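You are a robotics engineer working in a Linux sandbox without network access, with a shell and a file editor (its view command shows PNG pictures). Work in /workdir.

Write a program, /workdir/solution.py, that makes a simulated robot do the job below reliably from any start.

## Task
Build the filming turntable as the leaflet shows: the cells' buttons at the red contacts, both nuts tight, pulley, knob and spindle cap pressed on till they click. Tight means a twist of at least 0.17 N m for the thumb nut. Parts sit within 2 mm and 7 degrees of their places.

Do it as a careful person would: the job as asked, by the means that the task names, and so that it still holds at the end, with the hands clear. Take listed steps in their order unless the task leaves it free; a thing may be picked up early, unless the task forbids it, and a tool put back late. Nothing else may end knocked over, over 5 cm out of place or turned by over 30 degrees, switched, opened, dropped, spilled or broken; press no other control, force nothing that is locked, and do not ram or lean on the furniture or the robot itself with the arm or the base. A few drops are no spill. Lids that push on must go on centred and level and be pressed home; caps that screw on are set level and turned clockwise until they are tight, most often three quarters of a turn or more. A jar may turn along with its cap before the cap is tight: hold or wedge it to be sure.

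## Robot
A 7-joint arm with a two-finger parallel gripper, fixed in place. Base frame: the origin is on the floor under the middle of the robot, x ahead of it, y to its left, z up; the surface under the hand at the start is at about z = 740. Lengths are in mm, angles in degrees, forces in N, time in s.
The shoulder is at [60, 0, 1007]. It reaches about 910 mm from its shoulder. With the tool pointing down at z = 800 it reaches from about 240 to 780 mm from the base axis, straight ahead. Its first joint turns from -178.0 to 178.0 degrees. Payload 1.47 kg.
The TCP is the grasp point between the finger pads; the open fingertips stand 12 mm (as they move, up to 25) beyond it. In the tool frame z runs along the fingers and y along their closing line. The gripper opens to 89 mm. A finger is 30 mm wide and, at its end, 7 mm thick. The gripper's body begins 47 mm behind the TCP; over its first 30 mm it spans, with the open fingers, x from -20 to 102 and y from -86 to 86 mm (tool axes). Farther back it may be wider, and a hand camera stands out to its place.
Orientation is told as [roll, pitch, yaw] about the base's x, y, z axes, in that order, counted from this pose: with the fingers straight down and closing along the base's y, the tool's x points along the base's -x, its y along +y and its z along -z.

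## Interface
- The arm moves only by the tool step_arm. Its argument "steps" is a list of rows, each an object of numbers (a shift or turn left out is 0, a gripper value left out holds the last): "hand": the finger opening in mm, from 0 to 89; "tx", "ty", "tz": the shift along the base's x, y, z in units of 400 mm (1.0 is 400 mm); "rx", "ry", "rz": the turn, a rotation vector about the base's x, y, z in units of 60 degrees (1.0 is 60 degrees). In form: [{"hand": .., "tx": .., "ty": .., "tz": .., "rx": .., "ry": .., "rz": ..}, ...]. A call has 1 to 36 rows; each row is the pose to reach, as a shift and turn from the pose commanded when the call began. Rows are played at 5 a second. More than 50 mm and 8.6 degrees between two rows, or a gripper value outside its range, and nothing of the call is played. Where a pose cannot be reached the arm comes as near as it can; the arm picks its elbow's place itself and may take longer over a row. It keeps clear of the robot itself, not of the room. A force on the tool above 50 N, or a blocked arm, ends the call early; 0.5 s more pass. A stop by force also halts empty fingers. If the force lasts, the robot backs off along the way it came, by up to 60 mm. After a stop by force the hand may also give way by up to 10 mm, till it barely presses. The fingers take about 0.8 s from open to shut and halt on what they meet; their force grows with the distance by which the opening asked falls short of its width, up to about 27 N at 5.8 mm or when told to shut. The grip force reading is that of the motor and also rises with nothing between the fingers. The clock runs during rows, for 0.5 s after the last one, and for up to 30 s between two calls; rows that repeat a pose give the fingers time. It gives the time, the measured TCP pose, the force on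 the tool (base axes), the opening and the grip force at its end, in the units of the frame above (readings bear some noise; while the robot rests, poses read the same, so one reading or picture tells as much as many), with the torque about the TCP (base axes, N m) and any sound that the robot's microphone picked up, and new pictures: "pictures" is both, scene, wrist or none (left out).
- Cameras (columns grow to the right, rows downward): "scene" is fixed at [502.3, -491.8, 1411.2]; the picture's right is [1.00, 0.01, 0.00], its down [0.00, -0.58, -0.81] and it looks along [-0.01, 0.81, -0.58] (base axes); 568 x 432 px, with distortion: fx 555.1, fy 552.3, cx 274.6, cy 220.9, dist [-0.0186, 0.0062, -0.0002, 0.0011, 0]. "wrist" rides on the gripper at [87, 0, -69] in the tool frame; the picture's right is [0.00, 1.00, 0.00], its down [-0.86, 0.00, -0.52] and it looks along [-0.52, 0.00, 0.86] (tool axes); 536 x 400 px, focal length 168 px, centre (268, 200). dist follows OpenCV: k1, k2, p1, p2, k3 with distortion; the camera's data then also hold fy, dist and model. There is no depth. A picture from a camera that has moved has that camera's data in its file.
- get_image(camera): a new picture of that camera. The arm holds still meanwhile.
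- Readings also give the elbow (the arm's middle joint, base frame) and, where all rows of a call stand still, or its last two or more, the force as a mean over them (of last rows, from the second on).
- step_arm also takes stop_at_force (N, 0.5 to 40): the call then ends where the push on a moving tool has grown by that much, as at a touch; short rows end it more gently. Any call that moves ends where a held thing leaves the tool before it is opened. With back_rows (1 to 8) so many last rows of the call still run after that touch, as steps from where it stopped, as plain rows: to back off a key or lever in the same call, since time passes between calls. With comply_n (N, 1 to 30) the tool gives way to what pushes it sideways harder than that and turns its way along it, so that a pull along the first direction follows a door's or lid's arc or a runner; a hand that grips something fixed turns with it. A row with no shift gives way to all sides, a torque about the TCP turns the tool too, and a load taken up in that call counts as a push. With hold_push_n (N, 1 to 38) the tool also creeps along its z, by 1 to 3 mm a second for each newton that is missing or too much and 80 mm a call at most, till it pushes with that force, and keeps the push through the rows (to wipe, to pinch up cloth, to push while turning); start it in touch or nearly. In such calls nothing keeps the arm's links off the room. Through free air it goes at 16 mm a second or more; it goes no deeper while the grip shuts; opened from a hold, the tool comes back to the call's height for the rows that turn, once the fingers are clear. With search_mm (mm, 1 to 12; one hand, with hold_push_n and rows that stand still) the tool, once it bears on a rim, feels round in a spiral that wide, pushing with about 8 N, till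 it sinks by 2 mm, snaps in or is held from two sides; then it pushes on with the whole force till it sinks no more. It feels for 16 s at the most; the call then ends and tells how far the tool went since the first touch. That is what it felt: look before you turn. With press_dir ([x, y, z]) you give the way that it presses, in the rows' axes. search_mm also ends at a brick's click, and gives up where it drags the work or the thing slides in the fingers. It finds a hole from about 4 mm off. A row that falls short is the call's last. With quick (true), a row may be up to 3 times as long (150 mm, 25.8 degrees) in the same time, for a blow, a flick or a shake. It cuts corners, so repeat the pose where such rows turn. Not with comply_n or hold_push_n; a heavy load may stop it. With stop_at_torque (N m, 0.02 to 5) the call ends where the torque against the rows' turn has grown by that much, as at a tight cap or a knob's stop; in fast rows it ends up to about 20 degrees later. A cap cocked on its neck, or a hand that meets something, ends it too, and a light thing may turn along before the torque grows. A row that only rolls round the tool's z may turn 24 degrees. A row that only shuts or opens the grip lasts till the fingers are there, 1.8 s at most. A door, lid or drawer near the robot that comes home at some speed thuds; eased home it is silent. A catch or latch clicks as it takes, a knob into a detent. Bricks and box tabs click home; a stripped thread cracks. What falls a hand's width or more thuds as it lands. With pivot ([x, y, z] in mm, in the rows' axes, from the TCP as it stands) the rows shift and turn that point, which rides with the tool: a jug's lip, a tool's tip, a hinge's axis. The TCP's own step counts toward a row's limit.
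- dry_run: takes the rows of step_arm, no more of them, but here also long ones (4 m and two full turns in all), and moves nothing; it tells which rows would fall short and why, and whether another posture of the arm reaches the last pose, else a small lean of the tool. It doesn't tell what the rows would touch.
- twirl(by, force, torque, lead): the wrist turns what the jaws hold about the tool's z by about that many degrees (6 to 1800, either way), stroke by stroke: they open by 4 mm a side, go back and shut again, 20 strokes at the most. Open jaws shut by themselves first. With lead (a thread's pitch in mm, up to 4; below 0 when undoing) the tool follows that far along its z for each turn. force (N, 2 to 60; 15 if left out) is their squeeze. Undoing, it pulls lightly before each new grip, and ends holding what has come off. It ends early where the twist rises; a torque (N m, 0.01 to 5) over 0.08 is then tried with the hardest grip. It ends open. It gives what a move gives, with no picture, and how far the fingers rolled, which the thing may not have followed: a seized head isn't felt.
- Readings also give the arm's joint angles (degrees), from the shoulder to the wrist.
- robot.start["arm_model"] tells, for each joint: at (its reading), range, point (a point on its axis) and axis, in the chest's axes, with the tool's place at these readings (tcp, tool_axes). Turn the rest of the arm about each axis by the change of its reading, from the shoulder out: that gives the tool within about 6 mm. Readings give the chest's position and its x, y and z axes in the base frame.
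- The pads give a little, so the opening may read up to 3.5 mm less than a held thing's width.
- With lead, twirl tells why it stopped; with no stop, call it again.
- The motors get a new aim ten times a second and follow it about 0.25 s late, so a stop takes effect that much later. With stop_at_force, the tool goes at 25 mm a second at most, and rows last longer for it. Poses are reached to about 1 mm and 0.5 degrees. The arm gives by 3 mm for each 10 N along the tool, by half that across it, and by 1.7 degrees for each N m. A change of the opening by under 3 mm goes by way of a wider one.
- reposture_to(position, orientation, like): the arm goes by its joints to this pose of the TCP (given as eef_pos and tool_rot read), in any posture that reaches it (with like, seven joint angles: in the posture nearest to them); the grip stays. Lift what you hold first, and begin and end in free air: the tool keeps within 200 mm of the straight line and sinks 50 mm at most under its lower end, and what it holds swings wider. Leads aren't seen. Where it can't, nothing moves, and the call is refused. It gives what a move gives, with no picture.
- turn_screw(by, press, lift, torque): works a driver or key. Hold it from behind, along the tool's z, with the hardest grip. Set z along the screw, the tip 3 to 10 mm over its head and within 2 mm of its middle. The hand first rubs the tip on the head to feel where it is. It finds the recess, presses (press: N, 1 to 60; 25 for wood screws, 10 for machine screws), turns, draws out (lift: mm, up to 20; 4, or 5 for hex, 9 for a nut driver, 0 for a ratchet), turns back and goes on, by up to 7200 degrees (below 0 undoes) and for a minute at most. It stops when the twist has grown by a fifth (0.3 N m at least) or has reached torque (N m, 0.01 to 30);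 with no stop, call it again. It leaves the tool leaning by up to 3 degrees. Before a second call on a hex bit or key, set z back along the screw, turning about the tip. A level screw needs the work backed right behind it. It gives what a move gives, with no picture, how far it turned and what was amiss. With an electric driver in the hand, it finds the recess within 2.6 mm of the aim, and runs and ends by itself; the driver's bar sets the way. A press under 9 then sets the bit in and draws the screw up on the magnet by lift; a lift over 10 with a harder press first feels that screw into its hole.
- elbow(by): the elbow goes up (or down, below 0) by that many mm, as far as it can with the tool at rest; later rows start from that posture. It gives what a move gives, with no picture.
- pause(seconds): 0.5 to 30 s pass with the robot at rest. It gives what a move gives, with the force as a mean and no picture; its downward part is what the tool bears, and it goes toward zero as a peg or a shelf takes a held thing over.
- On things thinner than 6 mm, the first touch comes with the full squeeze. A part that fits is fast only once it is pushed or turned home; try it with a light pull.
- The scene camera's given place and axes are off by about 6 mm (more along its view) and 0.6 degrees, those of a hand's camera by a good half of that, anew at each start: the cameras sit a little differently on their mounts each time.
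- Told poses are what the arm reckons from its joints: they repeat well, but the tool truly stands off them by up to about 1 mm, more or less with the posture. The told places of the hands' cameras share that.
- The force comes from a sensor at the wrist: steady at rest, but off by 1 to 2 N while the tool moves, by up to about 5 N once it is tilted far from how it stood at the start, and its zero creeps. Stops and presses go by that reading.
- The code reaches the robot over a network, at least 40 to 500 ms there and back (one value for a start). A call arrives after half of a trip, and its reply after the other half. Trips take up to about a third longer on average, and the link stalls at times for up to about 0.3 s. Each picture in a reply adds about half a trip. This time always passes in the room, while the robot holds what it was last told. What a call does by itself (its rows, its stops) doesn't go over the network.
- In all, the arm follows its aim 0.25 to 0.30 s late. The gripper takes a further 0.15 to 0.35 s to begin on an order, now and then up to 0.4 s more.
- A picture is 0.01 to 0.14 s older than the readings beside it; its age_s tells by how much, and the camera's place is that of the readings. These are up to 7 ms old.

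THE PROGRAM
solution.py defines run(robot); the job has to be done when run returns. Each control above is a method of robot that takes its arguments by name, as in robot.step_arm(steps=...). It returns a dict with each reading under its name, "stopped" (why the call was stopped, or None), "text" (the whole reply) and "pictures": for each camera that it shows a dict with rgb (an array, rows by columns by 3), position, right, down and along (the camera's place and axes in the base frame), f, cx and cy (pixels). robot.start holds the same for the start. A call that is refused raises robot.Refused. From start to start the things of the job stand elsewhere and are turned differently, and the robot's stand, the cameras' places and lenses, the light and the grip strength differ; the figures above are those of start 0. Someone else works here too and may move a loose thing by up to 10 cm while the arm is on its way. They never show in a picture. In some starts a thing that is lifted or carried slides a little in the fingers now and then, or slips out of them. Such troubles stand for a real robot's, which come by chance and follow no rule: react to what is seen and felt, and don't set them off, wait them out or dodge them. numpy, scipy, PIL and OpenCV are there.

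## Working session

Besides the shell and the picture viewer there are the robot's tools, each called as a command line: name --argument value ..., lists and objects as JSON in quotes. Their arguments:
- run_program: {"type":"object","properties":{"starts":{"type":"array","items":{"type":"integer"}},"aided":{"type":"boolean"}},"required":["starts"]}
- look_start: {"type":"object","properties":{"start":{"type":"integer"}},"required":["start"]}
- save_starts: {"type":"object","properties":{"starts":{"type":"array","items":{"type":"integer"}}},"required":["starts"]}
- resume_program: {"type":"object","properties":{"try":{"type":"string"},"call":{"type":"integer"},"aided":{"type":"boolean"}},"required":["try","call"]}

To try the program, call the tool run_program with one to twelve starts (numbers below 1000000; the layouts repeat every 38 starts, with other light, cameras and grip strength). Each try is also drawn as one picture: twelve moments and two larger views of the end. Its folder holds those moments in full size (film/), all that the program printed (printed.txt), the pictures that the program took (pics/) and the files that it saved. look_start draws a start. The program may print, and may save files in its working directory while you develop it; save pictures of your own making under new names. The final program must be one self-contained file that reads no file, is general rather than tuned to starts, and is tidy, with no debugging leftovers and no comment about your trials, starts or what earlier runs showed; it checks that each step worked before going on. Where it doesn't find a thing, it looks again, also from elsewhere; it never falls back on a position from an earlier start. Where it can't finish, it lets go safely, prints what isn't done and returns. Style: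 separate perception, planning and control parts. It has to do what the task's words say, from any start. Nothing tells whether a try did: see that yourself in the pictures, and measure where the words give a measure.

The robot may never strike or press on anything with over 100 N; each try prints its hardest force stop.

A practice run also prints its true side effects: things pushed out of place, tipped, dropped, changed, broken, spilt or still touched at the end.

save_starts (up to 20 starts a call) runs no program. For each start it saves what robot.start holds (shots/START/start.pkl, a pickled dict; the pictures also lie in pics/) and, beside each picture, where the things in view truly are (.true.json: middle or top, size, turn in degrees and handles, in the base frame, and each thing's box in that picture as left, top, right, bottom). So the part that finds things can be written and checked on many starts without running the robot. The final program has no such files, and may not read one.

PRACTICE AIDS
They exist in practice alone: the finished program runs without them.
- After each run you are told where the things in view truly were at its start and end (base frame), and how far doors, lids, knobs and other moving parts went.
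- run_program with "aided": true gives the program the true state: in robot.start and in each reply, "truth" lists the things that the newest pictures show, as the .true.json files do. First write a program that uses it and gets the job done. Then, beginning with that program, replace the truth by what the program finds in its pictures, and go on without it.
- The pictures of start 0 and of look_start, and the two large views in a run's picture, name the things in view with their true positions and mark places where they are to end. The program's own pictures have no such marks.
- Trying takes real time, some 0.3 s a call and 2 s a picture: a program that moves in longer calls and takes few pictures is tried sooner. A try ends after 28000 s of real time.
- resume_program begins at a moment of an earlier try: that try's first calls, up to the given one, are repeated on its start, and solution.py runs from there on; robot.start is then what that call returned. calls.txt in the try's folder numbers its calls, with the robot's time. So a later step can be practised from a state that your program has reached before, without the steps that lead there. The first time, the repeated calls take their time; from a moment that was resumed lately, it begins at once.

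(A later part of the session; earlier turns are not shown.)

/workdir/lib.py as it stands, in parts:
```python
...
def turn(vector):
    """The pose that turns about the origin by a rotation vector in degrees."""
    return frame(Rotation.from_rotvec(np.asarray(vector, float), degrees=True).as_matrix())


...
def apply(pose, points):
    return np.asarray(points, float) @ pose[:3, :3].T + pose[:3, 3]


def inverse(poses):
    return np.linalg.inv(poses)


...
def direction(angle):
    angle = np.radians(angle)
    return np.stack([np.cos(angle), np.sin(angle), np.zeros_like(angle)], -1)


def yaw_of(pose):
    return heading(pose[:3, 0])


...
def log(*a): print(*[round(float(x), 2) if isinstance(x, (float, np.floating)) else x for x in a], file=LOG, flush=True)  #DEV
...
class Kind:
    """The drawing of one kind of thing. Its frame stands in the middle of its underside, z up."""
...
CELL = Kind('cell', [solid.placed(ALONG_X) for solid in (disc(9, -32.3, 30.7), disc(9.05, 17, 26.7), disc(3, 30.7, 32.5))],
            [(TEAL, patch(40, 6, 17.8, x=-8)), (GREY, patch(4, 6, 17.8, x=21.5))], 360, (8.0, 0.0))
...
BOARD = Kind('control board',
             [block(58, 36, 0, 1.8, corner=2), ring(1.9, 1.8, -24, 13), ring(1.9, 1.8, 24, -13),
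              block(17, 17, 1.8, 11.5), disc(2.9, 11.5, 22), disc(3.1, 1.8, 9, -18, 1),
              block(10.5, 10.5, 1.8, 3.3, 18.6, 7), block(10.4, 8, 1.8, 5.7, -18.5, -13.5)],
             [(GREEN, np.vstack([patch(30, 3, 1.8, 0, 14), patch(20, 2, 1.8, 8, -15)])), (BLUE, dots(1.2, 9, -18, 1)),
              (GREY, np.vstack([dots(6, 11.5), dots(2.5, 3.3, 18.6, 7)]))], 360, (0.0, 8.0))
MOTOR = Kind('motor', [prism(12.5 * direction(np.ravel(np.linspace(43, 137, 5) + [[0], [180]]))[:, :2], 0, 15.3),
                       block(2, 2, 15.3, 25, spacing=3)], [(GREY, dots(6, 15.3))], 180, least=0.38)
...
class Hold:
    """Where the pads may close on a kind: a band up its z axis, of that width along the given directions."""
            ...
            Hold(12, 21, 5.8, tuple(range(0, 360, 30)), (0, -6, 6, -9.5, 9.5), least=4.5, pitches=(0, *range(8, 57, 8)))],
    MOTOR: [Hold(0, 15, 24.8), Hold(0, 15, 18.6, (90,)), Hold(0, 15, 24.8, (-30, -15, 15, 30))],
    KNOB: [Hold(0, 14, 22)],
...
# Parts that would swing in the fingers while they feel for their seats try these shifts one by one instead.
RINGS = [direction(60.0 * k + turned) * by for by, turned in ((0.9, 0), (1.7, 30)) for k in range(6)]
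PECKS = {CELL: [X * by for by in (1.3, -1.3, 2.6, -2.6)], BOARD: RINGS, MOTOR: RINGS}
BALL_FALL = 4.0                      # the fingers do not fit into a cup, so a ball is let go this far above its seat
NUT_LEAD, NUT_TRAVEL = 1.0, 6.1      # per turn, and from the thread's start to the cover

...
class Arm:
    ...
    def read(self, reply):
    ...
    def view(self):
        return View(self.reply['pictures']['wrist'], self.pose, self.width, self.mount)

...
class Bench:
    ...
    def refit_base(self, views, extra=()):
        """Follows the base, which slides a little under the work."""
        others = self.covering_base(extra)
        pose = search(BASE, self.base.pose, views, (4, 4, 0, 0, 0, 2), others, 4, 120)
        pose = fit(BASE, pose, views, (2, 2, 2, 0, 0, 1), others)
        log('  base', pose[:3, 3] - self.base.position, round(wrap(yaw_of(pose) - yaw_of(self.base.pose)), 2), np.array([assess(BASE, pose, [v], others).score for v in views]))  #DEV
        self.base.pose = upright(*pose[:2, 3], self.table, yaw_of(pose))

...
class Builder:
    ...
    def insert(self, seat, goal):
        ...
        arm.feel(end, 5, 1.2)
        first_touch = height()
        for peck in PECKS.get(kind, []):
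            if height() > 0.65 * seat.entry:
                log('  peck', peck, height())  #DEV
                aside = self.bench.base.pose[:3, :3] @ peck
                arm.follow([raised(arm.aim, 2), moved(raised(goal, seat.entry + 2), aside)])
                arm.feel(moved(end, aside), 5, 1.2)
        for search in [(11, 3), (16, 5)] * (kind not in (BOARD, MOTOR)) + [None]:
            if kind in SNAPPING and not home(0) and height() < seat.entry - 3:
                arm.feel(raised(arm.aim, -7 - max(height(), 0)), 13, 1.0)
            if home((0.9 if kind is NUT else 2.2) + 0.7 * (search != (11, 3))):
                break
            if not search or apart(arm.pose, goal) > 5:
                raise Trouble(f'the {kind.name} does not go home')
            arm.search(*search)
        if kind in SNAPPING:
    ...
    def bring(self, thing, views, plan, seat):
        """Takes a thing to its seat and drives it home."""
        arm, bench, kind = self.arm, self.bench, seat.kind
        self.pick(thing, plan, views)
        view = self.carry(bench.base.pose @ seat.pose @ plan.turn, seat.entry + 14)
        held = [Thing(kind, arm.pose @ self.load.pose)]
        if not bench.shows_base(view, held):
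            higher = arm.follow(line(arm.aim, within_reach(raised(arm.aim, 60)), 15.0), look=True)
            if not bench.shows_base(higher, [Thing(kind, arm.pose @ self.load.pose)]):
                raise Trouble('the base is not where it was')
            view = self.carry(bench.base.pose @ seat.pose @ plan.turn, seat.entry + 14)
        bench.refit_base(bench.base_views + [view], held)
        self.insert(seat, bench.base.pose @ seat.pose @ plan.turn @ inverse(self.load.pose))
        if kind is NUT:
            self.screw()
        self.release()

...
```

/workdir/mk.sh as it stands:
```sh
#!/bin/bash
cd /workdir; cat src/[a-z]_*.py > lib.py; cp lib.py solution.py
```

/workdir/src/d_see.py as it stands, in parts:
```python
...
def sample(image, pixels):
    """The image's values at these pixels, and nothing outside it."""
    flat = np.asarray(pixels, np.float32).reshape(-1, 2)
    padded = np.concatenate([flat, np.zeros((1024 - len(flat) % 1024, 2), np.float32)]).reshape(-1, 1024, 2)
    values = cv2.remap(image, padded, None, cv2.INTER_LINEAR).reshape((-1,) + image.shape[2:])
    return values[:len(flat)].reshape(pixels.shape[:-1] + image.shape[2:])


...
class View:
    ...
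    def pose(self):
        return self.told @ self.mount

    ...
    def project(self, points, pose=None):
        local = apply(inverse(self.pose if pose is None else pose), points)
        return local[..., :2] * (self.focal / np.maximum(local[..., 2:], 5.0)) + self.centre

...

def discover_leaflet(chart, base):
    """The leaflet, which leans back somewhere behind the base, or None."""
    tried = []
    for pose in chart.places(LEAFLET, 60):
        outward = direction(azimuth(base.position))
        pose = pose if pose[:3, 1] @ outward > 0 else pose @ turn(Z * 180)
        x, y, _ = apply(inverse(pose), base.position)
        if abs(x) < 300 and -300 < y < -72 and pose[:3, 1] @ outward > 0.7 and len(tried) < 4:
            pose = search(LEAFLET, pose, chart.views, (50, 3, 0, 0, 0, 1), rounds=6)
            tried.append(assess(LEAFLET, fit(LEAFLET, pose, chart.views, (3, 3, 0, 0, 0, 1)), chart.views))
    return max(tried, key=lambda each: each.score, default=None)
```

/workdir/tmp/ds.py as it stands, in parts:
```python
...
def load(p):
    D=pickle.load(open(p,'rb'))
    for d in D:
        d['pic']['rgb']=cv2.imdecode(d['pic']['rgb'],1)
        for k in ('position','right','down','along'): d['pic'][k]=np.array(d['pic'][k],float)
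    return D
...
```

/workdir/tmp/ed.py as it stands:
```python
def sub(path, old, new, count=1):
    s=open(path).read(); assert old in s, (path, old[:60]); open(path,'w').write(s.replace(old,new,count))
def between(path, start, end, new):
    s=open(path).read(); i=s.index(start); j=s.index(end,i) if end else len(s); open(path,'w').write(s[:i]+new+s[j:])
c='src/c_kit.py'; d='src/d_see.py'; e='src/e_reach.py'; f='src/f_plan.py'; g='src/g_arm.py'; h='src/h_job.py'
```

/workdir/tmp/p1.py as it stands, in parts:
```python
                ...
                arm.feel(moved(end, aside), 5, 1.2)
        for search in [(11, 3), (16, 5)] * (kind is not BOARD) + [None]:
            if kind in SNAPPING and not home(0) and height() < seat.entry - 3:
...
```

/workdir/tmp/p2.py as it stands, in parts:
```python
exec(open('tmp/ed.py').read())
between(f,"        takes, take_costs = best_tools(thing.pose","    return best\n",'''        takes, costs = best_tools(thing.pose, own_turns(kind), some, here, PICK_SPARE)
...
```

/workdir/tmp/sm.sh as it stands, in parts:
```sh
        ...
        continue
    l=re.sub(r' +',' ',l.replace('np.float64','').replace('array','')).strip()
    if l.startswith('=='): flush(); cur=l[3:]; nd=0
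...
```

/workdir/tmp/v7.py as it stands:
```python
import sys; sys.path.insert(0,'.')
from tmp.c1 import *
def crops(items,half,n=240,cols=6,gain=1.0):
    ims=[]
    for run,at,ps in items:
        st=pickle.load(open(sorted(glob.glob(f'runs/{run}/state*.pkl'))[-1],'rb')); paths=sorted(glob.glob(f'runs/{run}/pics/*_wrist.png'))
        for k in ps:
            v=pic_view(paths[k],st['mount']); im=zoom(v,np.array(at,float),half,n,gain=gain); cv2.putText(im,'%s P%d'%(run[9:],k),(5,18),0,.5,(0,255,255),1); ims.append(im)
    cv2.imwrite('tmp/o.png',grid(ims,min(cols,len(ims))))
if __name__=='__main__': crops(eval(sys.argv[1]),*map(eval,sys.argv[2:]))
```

```bash
cd /workdir && python - <<'EOF'
exec(open('tmp/ed.py').read())
sub(d,'def discover_leaflet(','''def squared(pose, view):
    """The held motor's pose, turned about its shaft till its near flat runs along the lines that the view shows there."""
    flat = MOTOR_FLAT * np.sign(apply(inverse(pose), view.pose[:3, 3])[0])
    grid = np.stack(np.meshgrid(flat, np.linspace(-7, 7, 25), np.arange(-1.5, 17.5, 0.25)), -1)[:, 0]

    def straightness(each):
        tones = sample(view.tones, view.project(apply(each, grid)))[..., :3]
        steps = tones[:, 2:] - tones[:, :-2]
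        return (steps.mean(0) ** 2).sum() / ((steps ** 2).mean(0).sum() + 1e-6)

    return max((pose @ turn(Z * yaw) for yaw in np.arange(-12, 12.1, 0.5)), key=straightness)


def discover_leaflet(''')
sub(c,"MOTOR = Kind(","MOTOR_FLAT = 9.3\nMOTOR = Kind(")
sub(c,"Hold(0, 15, 18.6, (90,))","Hold(0, 15, 2 * MOTOR_FLAT, (90,))")
between(c,'RINGS = [','BALL_FALL',"""PECKS = {CELL: [X * by for by in (1.3, -1.3, 2.6, -2.6)],
         BOARD: [direction(60.0 * k + turned) * by for by, turned in ((0.9, 0), (1.7, 30)) for k in range(6)]}
""")
sub(h,"(kind not in (BOARD, MOTOR))","(kind is not BOARD)")
sub(h,"""        bench.refit_base(bench.base_views + [view], held)
""","""        if kind is MOTOR:
            log('  squared', yaw_of(inverse(arm.pose @ self.load.pose) @ squared(arm.pose @ self.load.pose, view)))  #DEV
            self.load.pose = inverse(arm.pose) @ squared(arm.pose @ self.load.pose, view)
        bench.refit_base(bench.base_views + [view], held)
""")
EOF
./mk.sh; awk '/^== thumb nut/{n++} n>=2' runs/023_start134/log.txt | grep -v '^     ' | sed 's/np.float64//g; s/array//g' | tr -s ' ' | cut -c1-260 | head -120
```

```text
== thumb nut 659.8 call 203
 seen thumb nut [108.5 838.1 753.58] [ 0.19 -14.22 -1.33] 0.11 90
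 found thumb nut 1 []
 not there [108.31 852.32 754.91]
 found thumb nut 0 [(([-57.61, 929. , 753.92]), (0.44), 90)]
 seen thumb nut [-53.71 921.43 753.58] [ 3.9 -7.56 -0.34] 0.09 90
 found thumb nut 1 []
 not there [-57.61 929. 753.92]
 found thumb nut 0 [(([ 24.4 , 802.68, 753.58]), (0.4), 90)]
 seen thumb nut [ 32.45 798.03 753.58] [ 8.06 -4.65 0. ] 0.12 90
 found thumb nut 1 []
 not there [ 24.4 802.68 753.58]
 found thumb nut 1 []
 fixtures [('leaflet', ([609.96, 585.05, 741.1 ]), (0.86)), ('tray', ([684.61, 316.22, 741.1 ]), (0.64))]
 found thumb nut 0 [(([103.41, 887.59, 753.58]), (0.32), 90)]
 seen thumb nut [ 95.52 875.39 753.58] [ -7.89 -12.2 0. ] 0.08 90
 found thumb nut 1 []
 not there [103.41 887.59 753.58]
 found thumb nut 0 [(([-62.14, 928.82, 753.74]), (0.45), 93)]
 seen thumb nut [-62.7 922.15 763.6 ] [-0.56 -6.67 9.86] 0.23 70
 found thumb nut 0 [(([-15.64, 838.94, 754.85]), (0.38), 96)]
 not there [-62.14 928.82 753.74]
 seen thumb nut [ -8.82 851.93 753.58] [ 6.82 12.99 -1.27] 0.02 90
 found thumb nut 0 [(([-90.84, 937.05, 753.58]), (0.3), 90)]
 not there [-15.64 838.94 754.85]
 seen thumb nut [-98.74 931.48 763.8 ] [-7.9 -5.57 10.22] 0.19 118
 found thumb nut 0 [(([-126.13, 978.84, 738.52]), (0.36), 50)]
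 not there [-90.84 937.05 753.58]
!! trouble there is no room to look at a place call 243
 shows base [0.78 0.84] [-0.07 0.08 0. ]
 fixtures [('leaflet', ([609.96, 585.05, 741.1 ]), (0.86)), ('tray', ([684.61, 316.22, 741.1 ]), (0.64))]
 found thumb nut 0 [(([ 92.4 , 879.25, 761.19]), (0.39), 99)]
 seen thumb nut [ 76.06 910.07 732.76] [-16.34 30.82 -28.43] 0.07 27
 found thumb nut 0 [(([148.03, 800.46, 753.58]), (0.32), 90)]
 not there [ 92.4 879.25 761.19]
 seen thumb nut [142.19 792.87 753.58] [-5.84 -7.59 0. ] 0.12 90
 found thumb nut 1 []
 not there [148.03 800.46 753.58]
 found thumb nut 0 [(([ -4.56, 889.76, 753.58]), (0.4), 90)]
 seen thumb nut [-12.77 887.9 753.58] [-8.21 -1.86 0. ] 0.14 90
 found thumb nut 0 [(([ 74.98, 762.32, 753.58]), (0.34), 90)]
 not there [ -4.56 889.76 753.58]
 seen thumb nut [ 75.77 759.97 753.58] [ 0.79 -2.35 0. ] 0.11 90
 found thumb nut 0 [(([133.75, 748.14, 758.01]), (0.37), 80)]
 not there [ 74.98 762.32 753.58]
 seen thumb nut [134.61 742.06 753.58] [ 0.86 -6.08 -4.43] 0.23 90
 found thumb nut 1 []
 not there [133.75 748.14 758.01]
 found thumb nut 1 []
 found thumb nut 0 [(([121.37, 912.89, 753.49]), (0.39), 134)]
 seen thumb nut [120.08 906.22 753.58] [-1.3 -6.67 0.09] 0.02 90
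 found thumb nut 0 [(([154.16, 815.08, 753.58]), (0.32), 90)]
 not there [121.37 912.89 753.49]
 seen thumb nut [156.18 807.41 753.58] [ 2.02 -7.67 0. ] 0.18 90
 found thumb nut 1 []
 not there [154.16 815.08 753.58]
 found thumb nut 0 [(([ -2.02, 884.69, 753.58]), (0.35), 90)]
 seen thumb nut [-11.09 903.76 753.58] [-9.07 19.07 0. ] 0.12 90
 found thumb nut 1 []
 not there [ -2.02 884.69 753.58]
 found thumb nut 1 []
 found thumb nut 0 [(([121.37, 912.89, 753.49]), (0.39), 134)]
 seen thumb nut [125.5 899.77 753.58] [ 4.13 -13.12 0.09] 0.03 90
 found thumb nut 0 [(([147.6 , 836.33, 753.58]), (0.32), 90)]
 not there [121.37 912.89 753.49]
 seen thumb nut [151.81 831.94 753.58] [ 4.21 -4.39 0. ] 0.18 90
 found thumb nut 1 []
 not there [147.6 836.33 753.58]
 found thumb nut 0 [(([-12.57, 909.96, 758.29]), (0.39), 85)]
 seen thumb nut [-21.27 898.55 755.82] [ -8.7 -11.41 -2.48] 0.27 75
 move aside thumb nut
 seen thumb nut [-29.8 892.16 749.19] [-8.53 -6.39 -6.62] 0.31 57
!! trouble the thumb nut cannot be taken where it lies call 299
 shows base [0.77 0.84] [-0.11 0.34 0. ]
 fixtures [('leaflet', ([609.96, 585.05, 741.1 ]), (0.86)), ('tray', ([684.61, 316.22, 741.1 ]), (0.64))]
 found thumb nut 0 [(([ 92.26, 879.53, 761.11]), (0.39), 99)]
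 seen thumb nut [ 83.65 890.78 753.58] [-8.61 11.25 -7.53] 0.09 90
 found thumb nut 0 [(([123.95, 801.99, 753.58]), (0.36), 90)]
 not there [ 92.26 879.53 761.11]
 seen thumb nut [131.26 796.69 753.58] [ 7.31 -5.3 0. ] 0.23 90
 found thumb nut 1 []
 not there [123.95 801.99 753.58]
 found thumb nut 0 [(([-21.28, 888.47, 753.58]), (0.36), 90)]
 seen thumb nut [-27.05 894.79 753.58] [-5.77 6.32 0. ] 0.11 90
 found thumb nut 1 []
 not there [-21.28 888.47 753.58]
 found thumb nut 1 []
 found thumb nut 0 [(([ 92.26, 879.53, 761.11]), (0.39), 99)]
 seen thumb nut [ 84.01 891.07 753.58] [-8.25 11.54 -7.53] 0.03 90
 found thumb nut 1 []
 not there [ 92.26 879.53 761.11]
 found thumb nut 0 [(([-63.16, 918.84, 760.37]), (0.47), 82)]
 seen thumb nut [-72.41 919.58 753.58] [-9.24 0.74 -6.79] 0.11 90
 found thumb nut 1 []
 not there [-63.16 918.84 760.37]
 found thumb nut 1 []
 found thumb nut 0 [(([ 92.26, 879.53, 761.11]), (0.39), 99)]
 seen thumb nut [ 82.92 889.11 753.58] [-9.34 9.58 -7.53] 0.09 90
 found thumb nut 1 []
 not there [ 92.26 879.53 761.11]
 found thumb nut 0 [(([151.4 , 766.52, 755.78]), (0.48), 87)]
 seen thumb nut [144.38 770.61 759.59] [-7.03 4.1 3.81] 0.25 99
 move aside thumb nut
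 seen thumb nut [146.64 764.56 753.58] [ 2.26 -6.05 -6.01] 0.19 90
 found thumb nut 1 []
 fixtures [('leaflet', ([609.96, 585.05, 741.1 ]), (0.86)), ('tray', ([684.61, 316.22, 741.1 ]), (0.64))]
 found thumb nut 0 [(([ 89.29, 881.67, 757.77]), (0.4), 99)]
 seen thumb nut [ 87.54 882.11 753.58] [-1.75 0.44 -4.19] 0.02 90
 found thumb nut 1 []
 not there [ 89.29 881.67 757.77]
 found thumb nut 0 [(([154.93, 788.62, 753.58]), (0.32), 90)]
 seen thumb nut [146.63 781.34 753.58] [-8.3 -7.28 0. ] 0.16 90
 found thumb nut 1 []
 not there [154.93 788.62 753.58]
 found thumb nut 1 []
 found thumb nut 0 [(([ 61.96, 899.95, 743.2 ]), (0.4), 99)]
 seen thumb nut [ 70.85 897.82 753.58] [ 8.89 -2.12 10.38] 0.04 90
 found thumb nut 0 [(([145.87, 798.4 , 749.07]), (0.38), 59)]
 not there [ 61.96 899.95 743.2 ]
 seen thumb nut [155.32 791.76 753.58] [ 9.45 -6.64 4.51] 0.16 90
```

```bash
cd /workdir && awk '/^== thumb nut/{n++} n==1' runs/023_start134/log.txt | sed 's/np.float64//g; s/array//g' | tr -s ' ' | cut -c1-200 | grep -vE '^ [0-9.]+ \[|stroke' | head -90; awk '/^== thumb nut/{n++} n>=2' runs/023_start134/log.txt | grep -v '^     ' | sed 's/np.float64//g; s/array//g' | tr -s ' ' | cut -c1-200 | grep -E 'TRUTH|trouble|\[ ?5[0-9][0-9]\.' | tail -30
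```

```text
== thumb nut 259.1 call 77
 262.6 P43 [470.5 183.9 812.1] w 88.9 0.1 F [ 0.3 -0.1 -0.3] T [0.01 0.06 0. ] 
 264.5 P44 [437.7 242.7 812.4] w 88.9 0.1 F [ 0.5 -0.3 -0.4] T [0.03 0.08 0. ] 
 seen thumb nut [540.37 195.98 741.1 ] [ 0.08 -0.36 0. ] 0.73 0
 seen ball [539.9 204.74 753.97] [0.09 0.15 0.7 ] 0.28 0
 seen thumb nut [530.07 255.29 741.1 ] [ 0.03 -0.49 0. ] 0.65 0
 plan 0.53 [534.91 28.51 767.73 0. 0. 1.49] [674.24 44.68 806.73 0. 0. 43.9 ] [ 0. -0. 26.63] 25
 267.5 P45 [530.8 255.1 795.5] w 46.8 0.0 F [ 0.5 -0.3 -0.3] T [ 0.04 0.09 -0.01] 
 last look 0.95 0.88
 274.3 P46 [530.4 255.1 767.3] w 24.5 26.2 F [ 0.5 -0.4 0.2] T [0.06 0.09 0. ] 
 gripped [-0.06 -0.31 -0.43] width 24.5 25
 280.1 P47 [539.7 473.7 829. ] w 24.1 26.0 F [ 0.3 -0.5 0. ] T [0.07 0.06 0. ] 
 slide 1.75 0 0.56 still [0.29] best 1.75 0 0.56
 shows base [0.77 0.96] [-0.73 -0.75 0. ]
 base [ 0.16 -0.24 0.08] 0.01 [0.62 0.7 0.73]
 depth [0.1 0.63 6.35] []
!! trouble the thumb nut has left the fingers call 112
 374.9 P48 [512. 500.3 861.1] w 88.6 0.1 F [ 0. -0.8 0. ] T [ 0.1 0.01 -0.02] 
 378.9 P49 [445.3 445.1 861.2] w 88.6 0.1 F [ 0.1 -0.6 -0.2] T [ 0.07 0.03 -0.01] 
 found thumb nut 0 [(([530.11, 458.11, 763.28]), (0.78), 90)]
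 LOST thumb nut from [530.13 255.35 741.1 ] at [539.9 472.9 807.6] call 116 [([212.0, 698.0, 757.0], 0)]
 385.1 P50 [469.1 390.2 871.3] w 88.6 0.1 F [ 0.2 -0.7 0.2] T [ 0.08 0.05 -0.02] 
 387.3 P51 [405.9 446.8 871.1] w 88.6 0.1 F [-0.4 -0.7 0. ] T [ 0.09 -0.03 -0.02] 
 shows base [0.8 0.84] [-0.12 0.02 0. ]
 389.7 P52 [487.5 369.8 828.7] w 88.6 0.1 F [-0.2 -0.6 -0.1] T [ 0.07 -0.01 -0.02] 
 391.7 P53 [440.1 417.8 828.5] w 88.6 0.0 F [-0.1 -0.9 -0.1] T [ 0.11 0. -0.02] 
 seen thumb nut [535.28 450.67 767.24] [ 5.17 -7.44 3.96] 0.83 95
 move aside thumb nut
 394.9 P54 [491.4 362.6 831.9] w 88.6 0.0 F [ 0. -0.9 -0.1] T [ 0.11 0.01 -0.02] 
 397.1 P55 [444.5 411.8 831.7] w 88.6 0.0 F [ 0. -0.6 0. ] T [ 0.07 0.01 -0.01] 
 seen thumb nut [537.98 446.5 763.28] [ 2.7 -4.16 -3.96] 0.79 90
!! trouble the thumb nut cannot be taken where it lies call 122
 406.3 P56 [469. 390.1 871.1] w 88.6 0.1 F [ 0.1 -0.6 0. ] T [ 0.06 0.02 -0.02] 
 408.6 P57 [405.9 446.6 871.1] w 88.6 0.0 F [ 0.1 -0.5 0.1] T [ 0.06 0.02 -0.02] 
 shows base [0.77 0.92] [-0.2 0.08 0. ]
 411.1 P58 [493.6 358.5 828.2] w 88.6 0.1 F [ 0. -0.9 0. ] T [ 0.12 0.01 -0.01] 
 413.1 P59 [447.1 407.9 828.1] w 88.6 0.0 F [ 0.3 -0.9 -0.1] T [ 0.11 0.06 -0.01] 
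 seen thumb nut [531.24 459.48 763.28] [-6.75 12.98 0. ] 0.83 90
 move aside thumb nut
 416.4 P60 [488.6 371.1 828.3] w 88.6 0.0 F [ 0.2 -0.4 0. ] T [ 0.03 0.04 -0.01] 
 418.4 P61 [441.2 419.7 828.3] w 88.6 0.1 F [ 0.1 -0.8 -0.1] T [ 0.09 0.03 -0.02] 
 seen thumb nut [536.16 449.4 761.57] [ 4.93 -10.09 -1.71] 0.81 94
!! trouble the thumb nut cannot be taken where it lies call 129
 427.8 P62 [468.9 389.6 871.6] w 88.6 0.1 F [ 0.1 -1. 0.3] T [ 0.12 0.03 -0.01] 
 429.9 P63 [405.8 446.5 871.3] w 88.6 0.1 F [ 0.1 -1. -0.3] T [ 0.12 0.02 -0.01] 
 shows base [0.79 0.84] [-0.17 0.11 0. ]
 433.5 P64 [117.1 512.9 873.5] w 88.6 0.1 F [ 0.2 -1. 0.2] T [0.09 0.04 0.02] 
 435.8 P65 [226.6 406. 873.5] w 88.6 0.1 F [ 0.2 -0.7 0. ] T [0.05 0.04 0.02] 
 438.1 P66 [334.2 304.9 873.4] w 88.6 0.1 F [ 0.2 -0.7 -0.3] T [0.07 0.04 0.03] 
 440.3 P67 [446.7 207.8 873.6] w 88.6 0.0 F [-0.1 -0.9 0. ] T [0.06 0.01 0.04] 
 442.6 P68 [564.9 111. 874.1] w 88.6 0.1 F [ 0.1 -0.8 0. ] T [0.06 0.05 0.04] 
 445.1 P69 [737.6 194.9 873.7] w 88.6 0.0 F [ 0.3 -0.6 -0.3] T [0.04 0.04 0.04] 
 447.6 P70 [615.1 298.3 873.9] w 88.6 0.1 F [ 0.2 -0.6 -0.3] T [0.04 0.04 0.03] 
 449.9 P71 [496.2 402.4 873.4] w 88.6 0.1 F [ 0.2 -0.9 0.1] T [0.06 0.07 0.05] 
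 452.4 P72 [366.6 520.2 873.8] w 88.6 0.1 F [ 0. -0.8 0. ] T [0.07 0.03 0.02] 
 454.9 P73 [237.4 641.6 874. ] w 88.6 0.0 F [ 0.2 -0.8 -0.4] T [0.1 0.05 0.03] 
 fixtures [('leaflet', ([609.96, 585.05, 741.1 ]), (0.86)), ('tray', ([684.61, 316.22, 741.1 ]), (0.64))]
 gone thumb nut
 found thumb nut 0 [(([108.31, 852.32, 754.91]), (0.34), 135)]
 471.6 P74 [473.5 131. 812.2] w 88.6 0.0 F [ 0.1 -0.7 -0.6] T [ 0.08 0.03 -0.01] 
 473.7 P75 [447.8 193.4 812.1] w 88.6 0.1 F [ 0.4 -0.9 -0.1] T [ 0.1 0.07 -0.01] 
 seen ball [565.76 174.67 741.1 ] [-1.08 0.03 0. ] 0.49 0
 seen ball [540.07 204.57 753.69] [ 0.18 -0.18 -0.28] 0.52 0
 seen thumb nut [540.18 196.39 741.1 ] [-0.2 0.41 0. ] 0.75 0
 move aside ball
 476.5 P76 [474.1 138.5 826.9] w 88.6 0.0 F [ 0.4 -0.6 -0.2] T [ 0.06 0.07 -0.01] 
 478.6 P77 [447.2 200.5 827. ] w 88.6 0.1 F [ 0.2 -0.8 -0.2] T [ 0.1 0.05 -0.01] 
 seen ball [565.49 174.83 741.1 ] [-0.27 0.16 0. ] 0.48 0
 seen thumb nut [540.22 196.04 741.1 ] [ 0.04 -0.35 0. ] 0.74 0
 seen ball [540.01 204.44 753.06] [-0.06 -0.13 -0.63] 0.41 0
 stage 0.49 [521.73 23.07 780.43 0. 0. 6.93] [516.86 258.65 741.1 ] [ 0. -0. 27.37] 16 tilt 0.0 0.0 [525. 29.52 768.47 0. 0. 0.48]
 484.9 P78 [540.2 204.3 807.8] w 37.4 0.1 F [ 0.1 -0.7 0. ] T [ 0.08 0.04 -0.01] 
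 last look 0.63 0.68
 TRUTH steel ball [ 27.1 -29.42 -13.06] yaw -79 tilt 0
 TRUTH steel ball [ 0.1 0.58 -0.06] yaw 138 tilt 0
 491.7 P79 [540.3 204.8 780.3] w 15.8 25.9 F [ 0.4 -0.6 -0.1] T [ 0.09 0.07 -0.01] 
 gripped [-0.49 0.08 -0.13] width 15.8 16
 495.5 P80 [517.3 258.9 798.9] w 15.8 26.2 F [ 0.3 -0.7 -0.4] T [ 0.07 0.06 -0.01] 
 slide 0.0 0 0.84 still [0.84] best 0.0 0 0.84
 TRUTH steel ball [0.12 0.42 0.34] yaw 138 tilt 1
 507.0 P81 [472.9 131.4 812.6] w 88.9 0.0 F [ 0.1 -0.7 -0.2] T [ 0.08 0.04 -0.01] 
 509.1 P82 [447.8 193.8 812.6] w 88.9 0.0 F [ 0.1 -1. -0.2] T [ 0.12 0.04 -0.01] 
 seen ball [565.19 174.65 741.1 ] [-0.3 -0.18 0. ] 0.49 0
 seen ball [517.89 257.81 741.1 ] [ 1.02 -0.84 0. ] 0.5 0
 seen thumb nut [540.3 196.21 741.1 ] [0.08 0.17 0. ] 0.72 0
 plan 0.71 [518.83 22.22 767.73 0. 0. -37.22] [674.19 44.66 806.73 0. 0. 43.93] [ 0. -0. 26.63] 25
 513.0 P83 [540.9 196.4 795.3] w 47.2 0.1 F [ 0.2 -0.7 -0.1] T [ 0.08 0.05 -0.02] 
 last look 0.94 0.89
 519.6 P84 [541.1 196.3 767.7] w 24.8 25.9 F [ 0.2 -1. -0.1] T [ 0.13 0.04 -0.02] 
 gripped [-0.73 0.38 -0.03] width 24.8 25
!! trouble there is no room to look at a place call 243
!! trouble the thumb nut cannot be taken where it lies call 299
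!! trouble the thumb nut cannot be taken where it lies call 386
!! trouble the thumb nut is not to be found call 454
 stage 13.95 [411.12 40.3 771.95 55.77 5.08 5.2 ] [334.28 516.72 741.1 ] [ 5.05 0. 28.34] 25 tilt 95.17 15.17 [593.48 62.04 770.87 -24. 0. 0. ]
!! trouble the thumb nut is no longer where it was call 481
!! trouble the fingers did not close on the thumb nut as they should call 572
```

View /workdir/runs/023_start134/film.png

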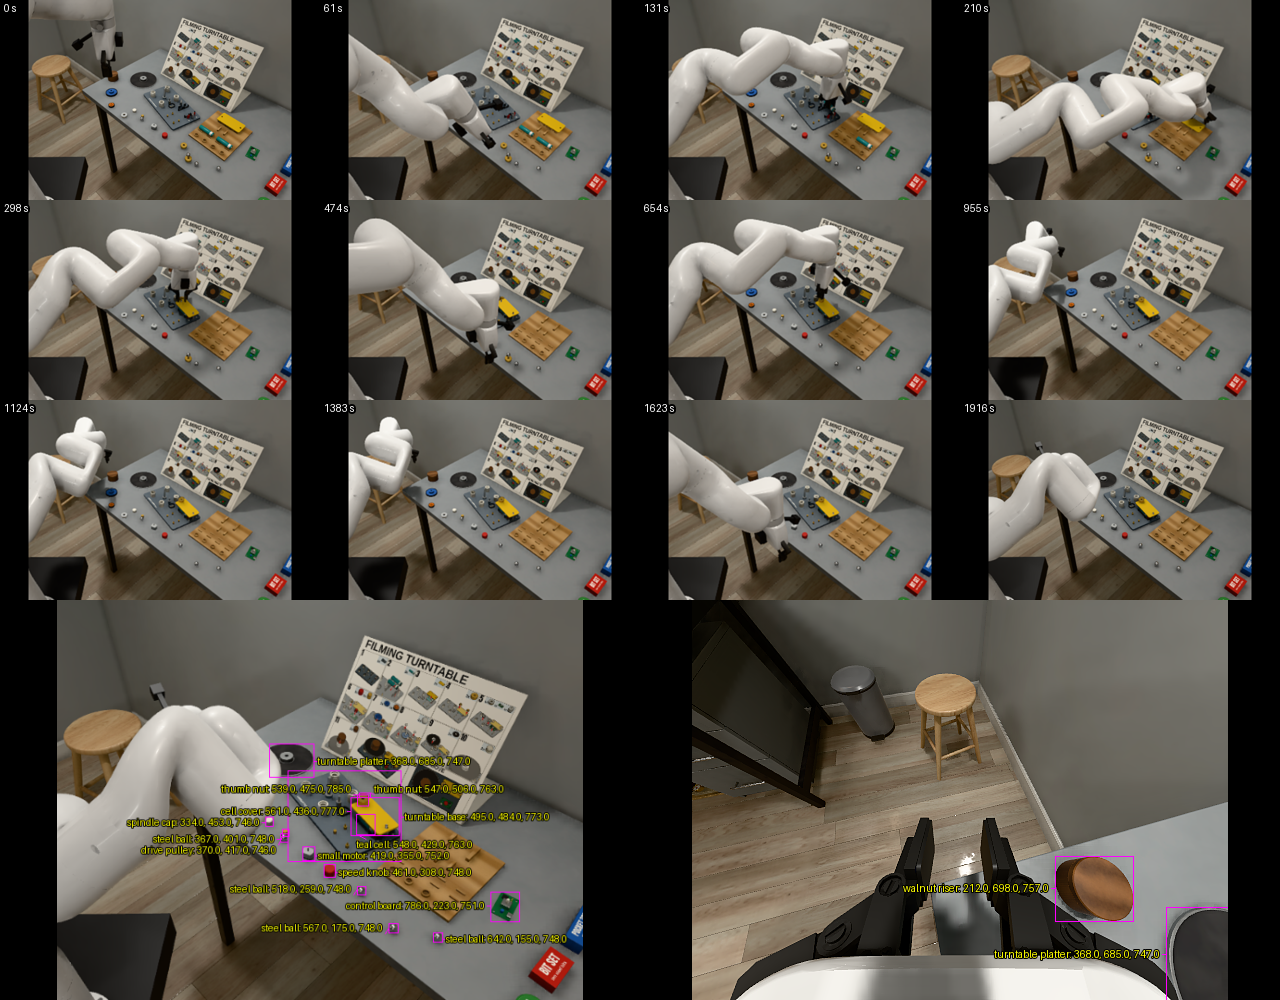

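```bash
cd /workdir && awk '/^== thumb nut/{n++} n==1' runs/023_start134/log.txt | sed 's/np.float64//g; s/array//g' | tr -s ' ' | cut -c1-230 | sed -n 12,72p; grep -n -i -E 'nut' runs/023_start134/calls.txt | head; sed -n 108,114p runs/023_start134/calls.txt | cut -c1-300
```

```text
 274.3 P46 [530.4 255.1 767.3] w 24.5 26.2 F [ 0.5 -0.4 0.2] T [0.06 0.09 0. ] 
 gripped [-0.06 -0.31 -0.43] width 24.5 25
 276.1 [530.5 255.5 787.3] w 24.5 26.3 F [ 0.3 -0.6 -0.5] T [ 0.07 0.06 -0.01] 
 280.1 P47 [539.7 473.7 829. ] w 24.1 26.0 F [ 0.3 -0.5 0. ] T [0.07 0.06 0. ] 
 slide 1.75 0 0.56 still [0.29] best 1.75 0 0.56
 shows base [0.77 0.96] [-0.73 -0.75 0. ]
 base [ 0.16 -0.24 0.08] 0.01 [0.62 0.7 0.73]
 282.2 [539.5 473.8 821.7] w 24.1 26.1 F [ 0. -0.5 -0.5] T [0.06 0.01 0. ] 
 285.0 [539.8 473.8 814.4] w 24.1 26.4 F [ 0.2 -0.8 0.6] T [ 0.05 0.09 -0.01] stopped in row 11: the force on the tool changed by as much as was ask
 depth [0.1 0.63 6.35] []
 strokes 0 165 20.0
 287.6 [540.5 473.2 814.2] w 24.1 26.0 F [ 0.8 -0.7 2.3] T [ 0.07 0.09 -0.01] 
 stroke 0.0 0.0 165.0 -0.01 [ 0.8 -0.7 2.3] 
 291.3 [539.7 473.8 813.2] w 22.3 0.1 F [ 0.4 -0.7 -0.1] T [ 0.09 0.07 -0.01] 
 293.8 [540.3 473.4 812.8] w 22.3 0.0 F [0.4 0.1 0.2] T [0. 0.07 0. ] 
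 stroke 165.0 0.0 165.1 0.0 [0.4 0.1 0.2] 
 297.9 [540.2 473.5 812.6] w 22.3 0.0 F [ 0.4 -0.3 -0.1] T [ 0.04 0.08 -0.01] 
 300.3 [539.9 473.1 812.7] w 22.3 0.2 F [ 0.1 -0.4 0.1] T [ 0.05 0.04 -0.01] 
 stroke 330.1 -0.3 164.8 -0.01 [ 0.1 -0.4 0.1] 
 304.4 [539.9 474. 811.7] w 22.3 0.0 F [ 0.2 -0.5 0. ] T [ 0.06 0.04 -0.01] 
 306.9 [540.5 473.1 812.4] w 22.3 0.1 F [ 0.8 0.2 -0.2] T [-0.03 0.13 0. ] 
 stroke 495.2 -0.2 165.2 0.0 [ 0.8 0.2 -0.2] 
 310.9 [540.1 473.5 811.9] w 22.3 0.0 F [ 0.3 -0.6 0. ] T [ 0.07 0.06 -0.01] 
 313.4 [540.1 473.6 812. ] w 22.3 0.0 F [-0.1 -0.4 0.3] T [ 0.03 0. -0.01] 
 stroke 660.6 -0.3 165.0 -0.01 [-0.1 -0.4 0.3] 
 317.4 [540.1 473.8 811.2] w 22.3 0.0 F [ 0.2 -0.6 -0.1] T [ 0.08 0.04 -0.01] 
 319.9 [540.2 473.7 810.8] w 22.3 0.1 F [ 0.5 0.1 -0.3] T [-0.03 0.1 0. ] 
 stroke 825.9 -0.3 165.0 0.0 [ 0.5 0.1 -0.3] 
 324.0 [540.3 473.5 810.2] w 22.3 0.1 F [ 0. -0.5 -0.2] T [ 0.05 0.02 -0.01] 
 326.4 [540.3 473.6 809.2] w 22.3 0.1 F [ 0.4 -0.6 -0.3] T [ 0.07 0.07 -0.01] 
 stroke 991.2 -0.1 165.0 -0.01 [ 0.4 -0.6 -0.3] 
 330.3 [540.1 473.5 809.9] w 22.3 0.1 F [ 0.1 -0.6 0.1] T [ 0.08 0.03 -0.02] 
 332.8 [540.8 473. 810.4] w 22.3 0.1 F [ 0.6 -0.6 0. ] T [ 0.05 0.1 -0.01] 
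 stroke 1156.3 -0.2 165.0 -0.01 [ 0.6 -0.6 0. ] 
 336.9 [540.6 473.7 809.7] w 22.3 0.1 F [ 0.3 -0.8 -0.2] T [ 0.09 0.06 -0.02] 
 339.3 [540.9 473. 809.5] w 22.3 0.1 F [ 0.5 -0.3 0.1] T [ 0.03 0.08 -0.01] 
 stroke 1321.5 0.1 165.0 -0.01 [ 0.5 -0.3 0.1] 
 343.4 [540.1 473.6 808.7] w 22.3 0.0 F [ 0.5 -0.5 0.2] T [ 0.05 0.09 -0.01] 
 346.0 [540.6 473.5 809.1] w 22.3 0.1 F [ 0.2 -0.8 -0.2] T [ 0.09 0.05 -0.01] 
 stroke 1486.4 -0.3 165.1 -0.01 [ 0.2 -0.8 -0.2] 
 350.1 [540. 473.4 808.5] w 22.3 0.0 F [ 0.2 -0.5 0. ] T [ 0.05 0.05 -0.01] 
 352.7 [539.9 473.2 808.2] w 22.3 0.0 F [ 0.3 -0.6 0. ] T [ 0.07 0.06 -0.01] 
 stroke 1651.8 -0.3 165.1 -0.01 [ 0.3 -0.6 0. ] 
 356.7 [540.1 473.6 808.4] w 22.3 0.1 F [ 0.1 -0.7 -0.1] T [ 0.08 0.03 -0.02] 
 360.4 [539.9 473.6 808. ] w 22.3 0.0 F [-0.1 -0.9 0. ] T [ 0.1 0. -0.01] 
 stroke 1817.2 0.0 165.0 -0.01 [-0.1 -0.9 0. ] 
 364.8 [539.9 473.7 807.5] w 5.8 25.4 F [-0.5 -0.7 -0.2] T [ 0.07 0.07 -0.01] 
 368.3 [539.9 472.9 807.6] w 5.0 25.4 F [-1.9 -2.3 0.8] T [0.02 0.08 0.01] 
!! trouble the thumb nut has left the fingers call 112
 369.9 [540.4 473.3 807.9] w 28.8 0.1 F [-0.2 -0.9 -0.3] T [ 0.11 -0.01 -0.01] 
 372.4 [540.1 473.4 837.8] w 28.8 0.1 F [ 0.2 -0.7 -0.1] T [ 0.07 0.04 -0.02] 
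 374.9 P48 [512. 500.3 861.1] w 88.6 0.1 F [ 0. -0.8 0. ] T [ 0.1 0.01 -0.02] 
 378.9 P49 [445.3 445.1 861.2] w 88.6 0.1 F [ 0.1 -0.6 -0.2] T [ 0.07 0.03 -0.01] 
 found thumb nut 0 [(([530.11, 458.11, 763.28]), (0.78), 90)]
 LOST thumb nut from [530.13 255.35 741.1 ] at [539.9 472.9 807.6] call 116 [([212.0, 698.0, 757.0], 0)]
 385.1 P50 [469.1 390.2 871.3] w 88.6 0.1 F [ 0.2 -0.7 0.2] T [ 0.08 0.05 -0.02] 
 387.3 P51 [405.9 446.8 871.1] w 88.6 0.1 F [-0.4 -0.7 0. ] T [ 0.09 -0.03 -0.02] 
 shows base [0.8 0.84] [-0.12 0.02 0. ]
 389.7 P52 [487.5 369.8 828.7] w 88.6 0.1 F [-0.2 -0.6 -0.1] T [ 0.07 -0.01 -0.02] 
 391.7 P53 [440.1 417.8 828.5] w 88.6 0.0 F [-0.1 -0.9 -0.1] T [ 0.11 0. -0.02] 
 seen thumb nut [535.28 450.67 767.24] [ 5.17 -7.44 3.96] 0.83 95
108 352.7 s step_arm
109 356.7 s step_arm
110 360.4 s step_arm
111 364.8 s step_arm
112 368.3 s step_arm
113 369.9 s step_arm
114 372.4 s step_arm
```

```bash
cd /workdir && export OMP_NUM_THREADS=1 OPENBLAS_NUM_THREADS=1 && python tmp/v7.py "[('023_start134',(530.4,255.1,748),[46]),('023_start134',(539.7,473.7,806),[47]),('023_start134',(538,475,770),[48,49,52,53,58,59])]" 45 390 4
```

```text
(no output)
```

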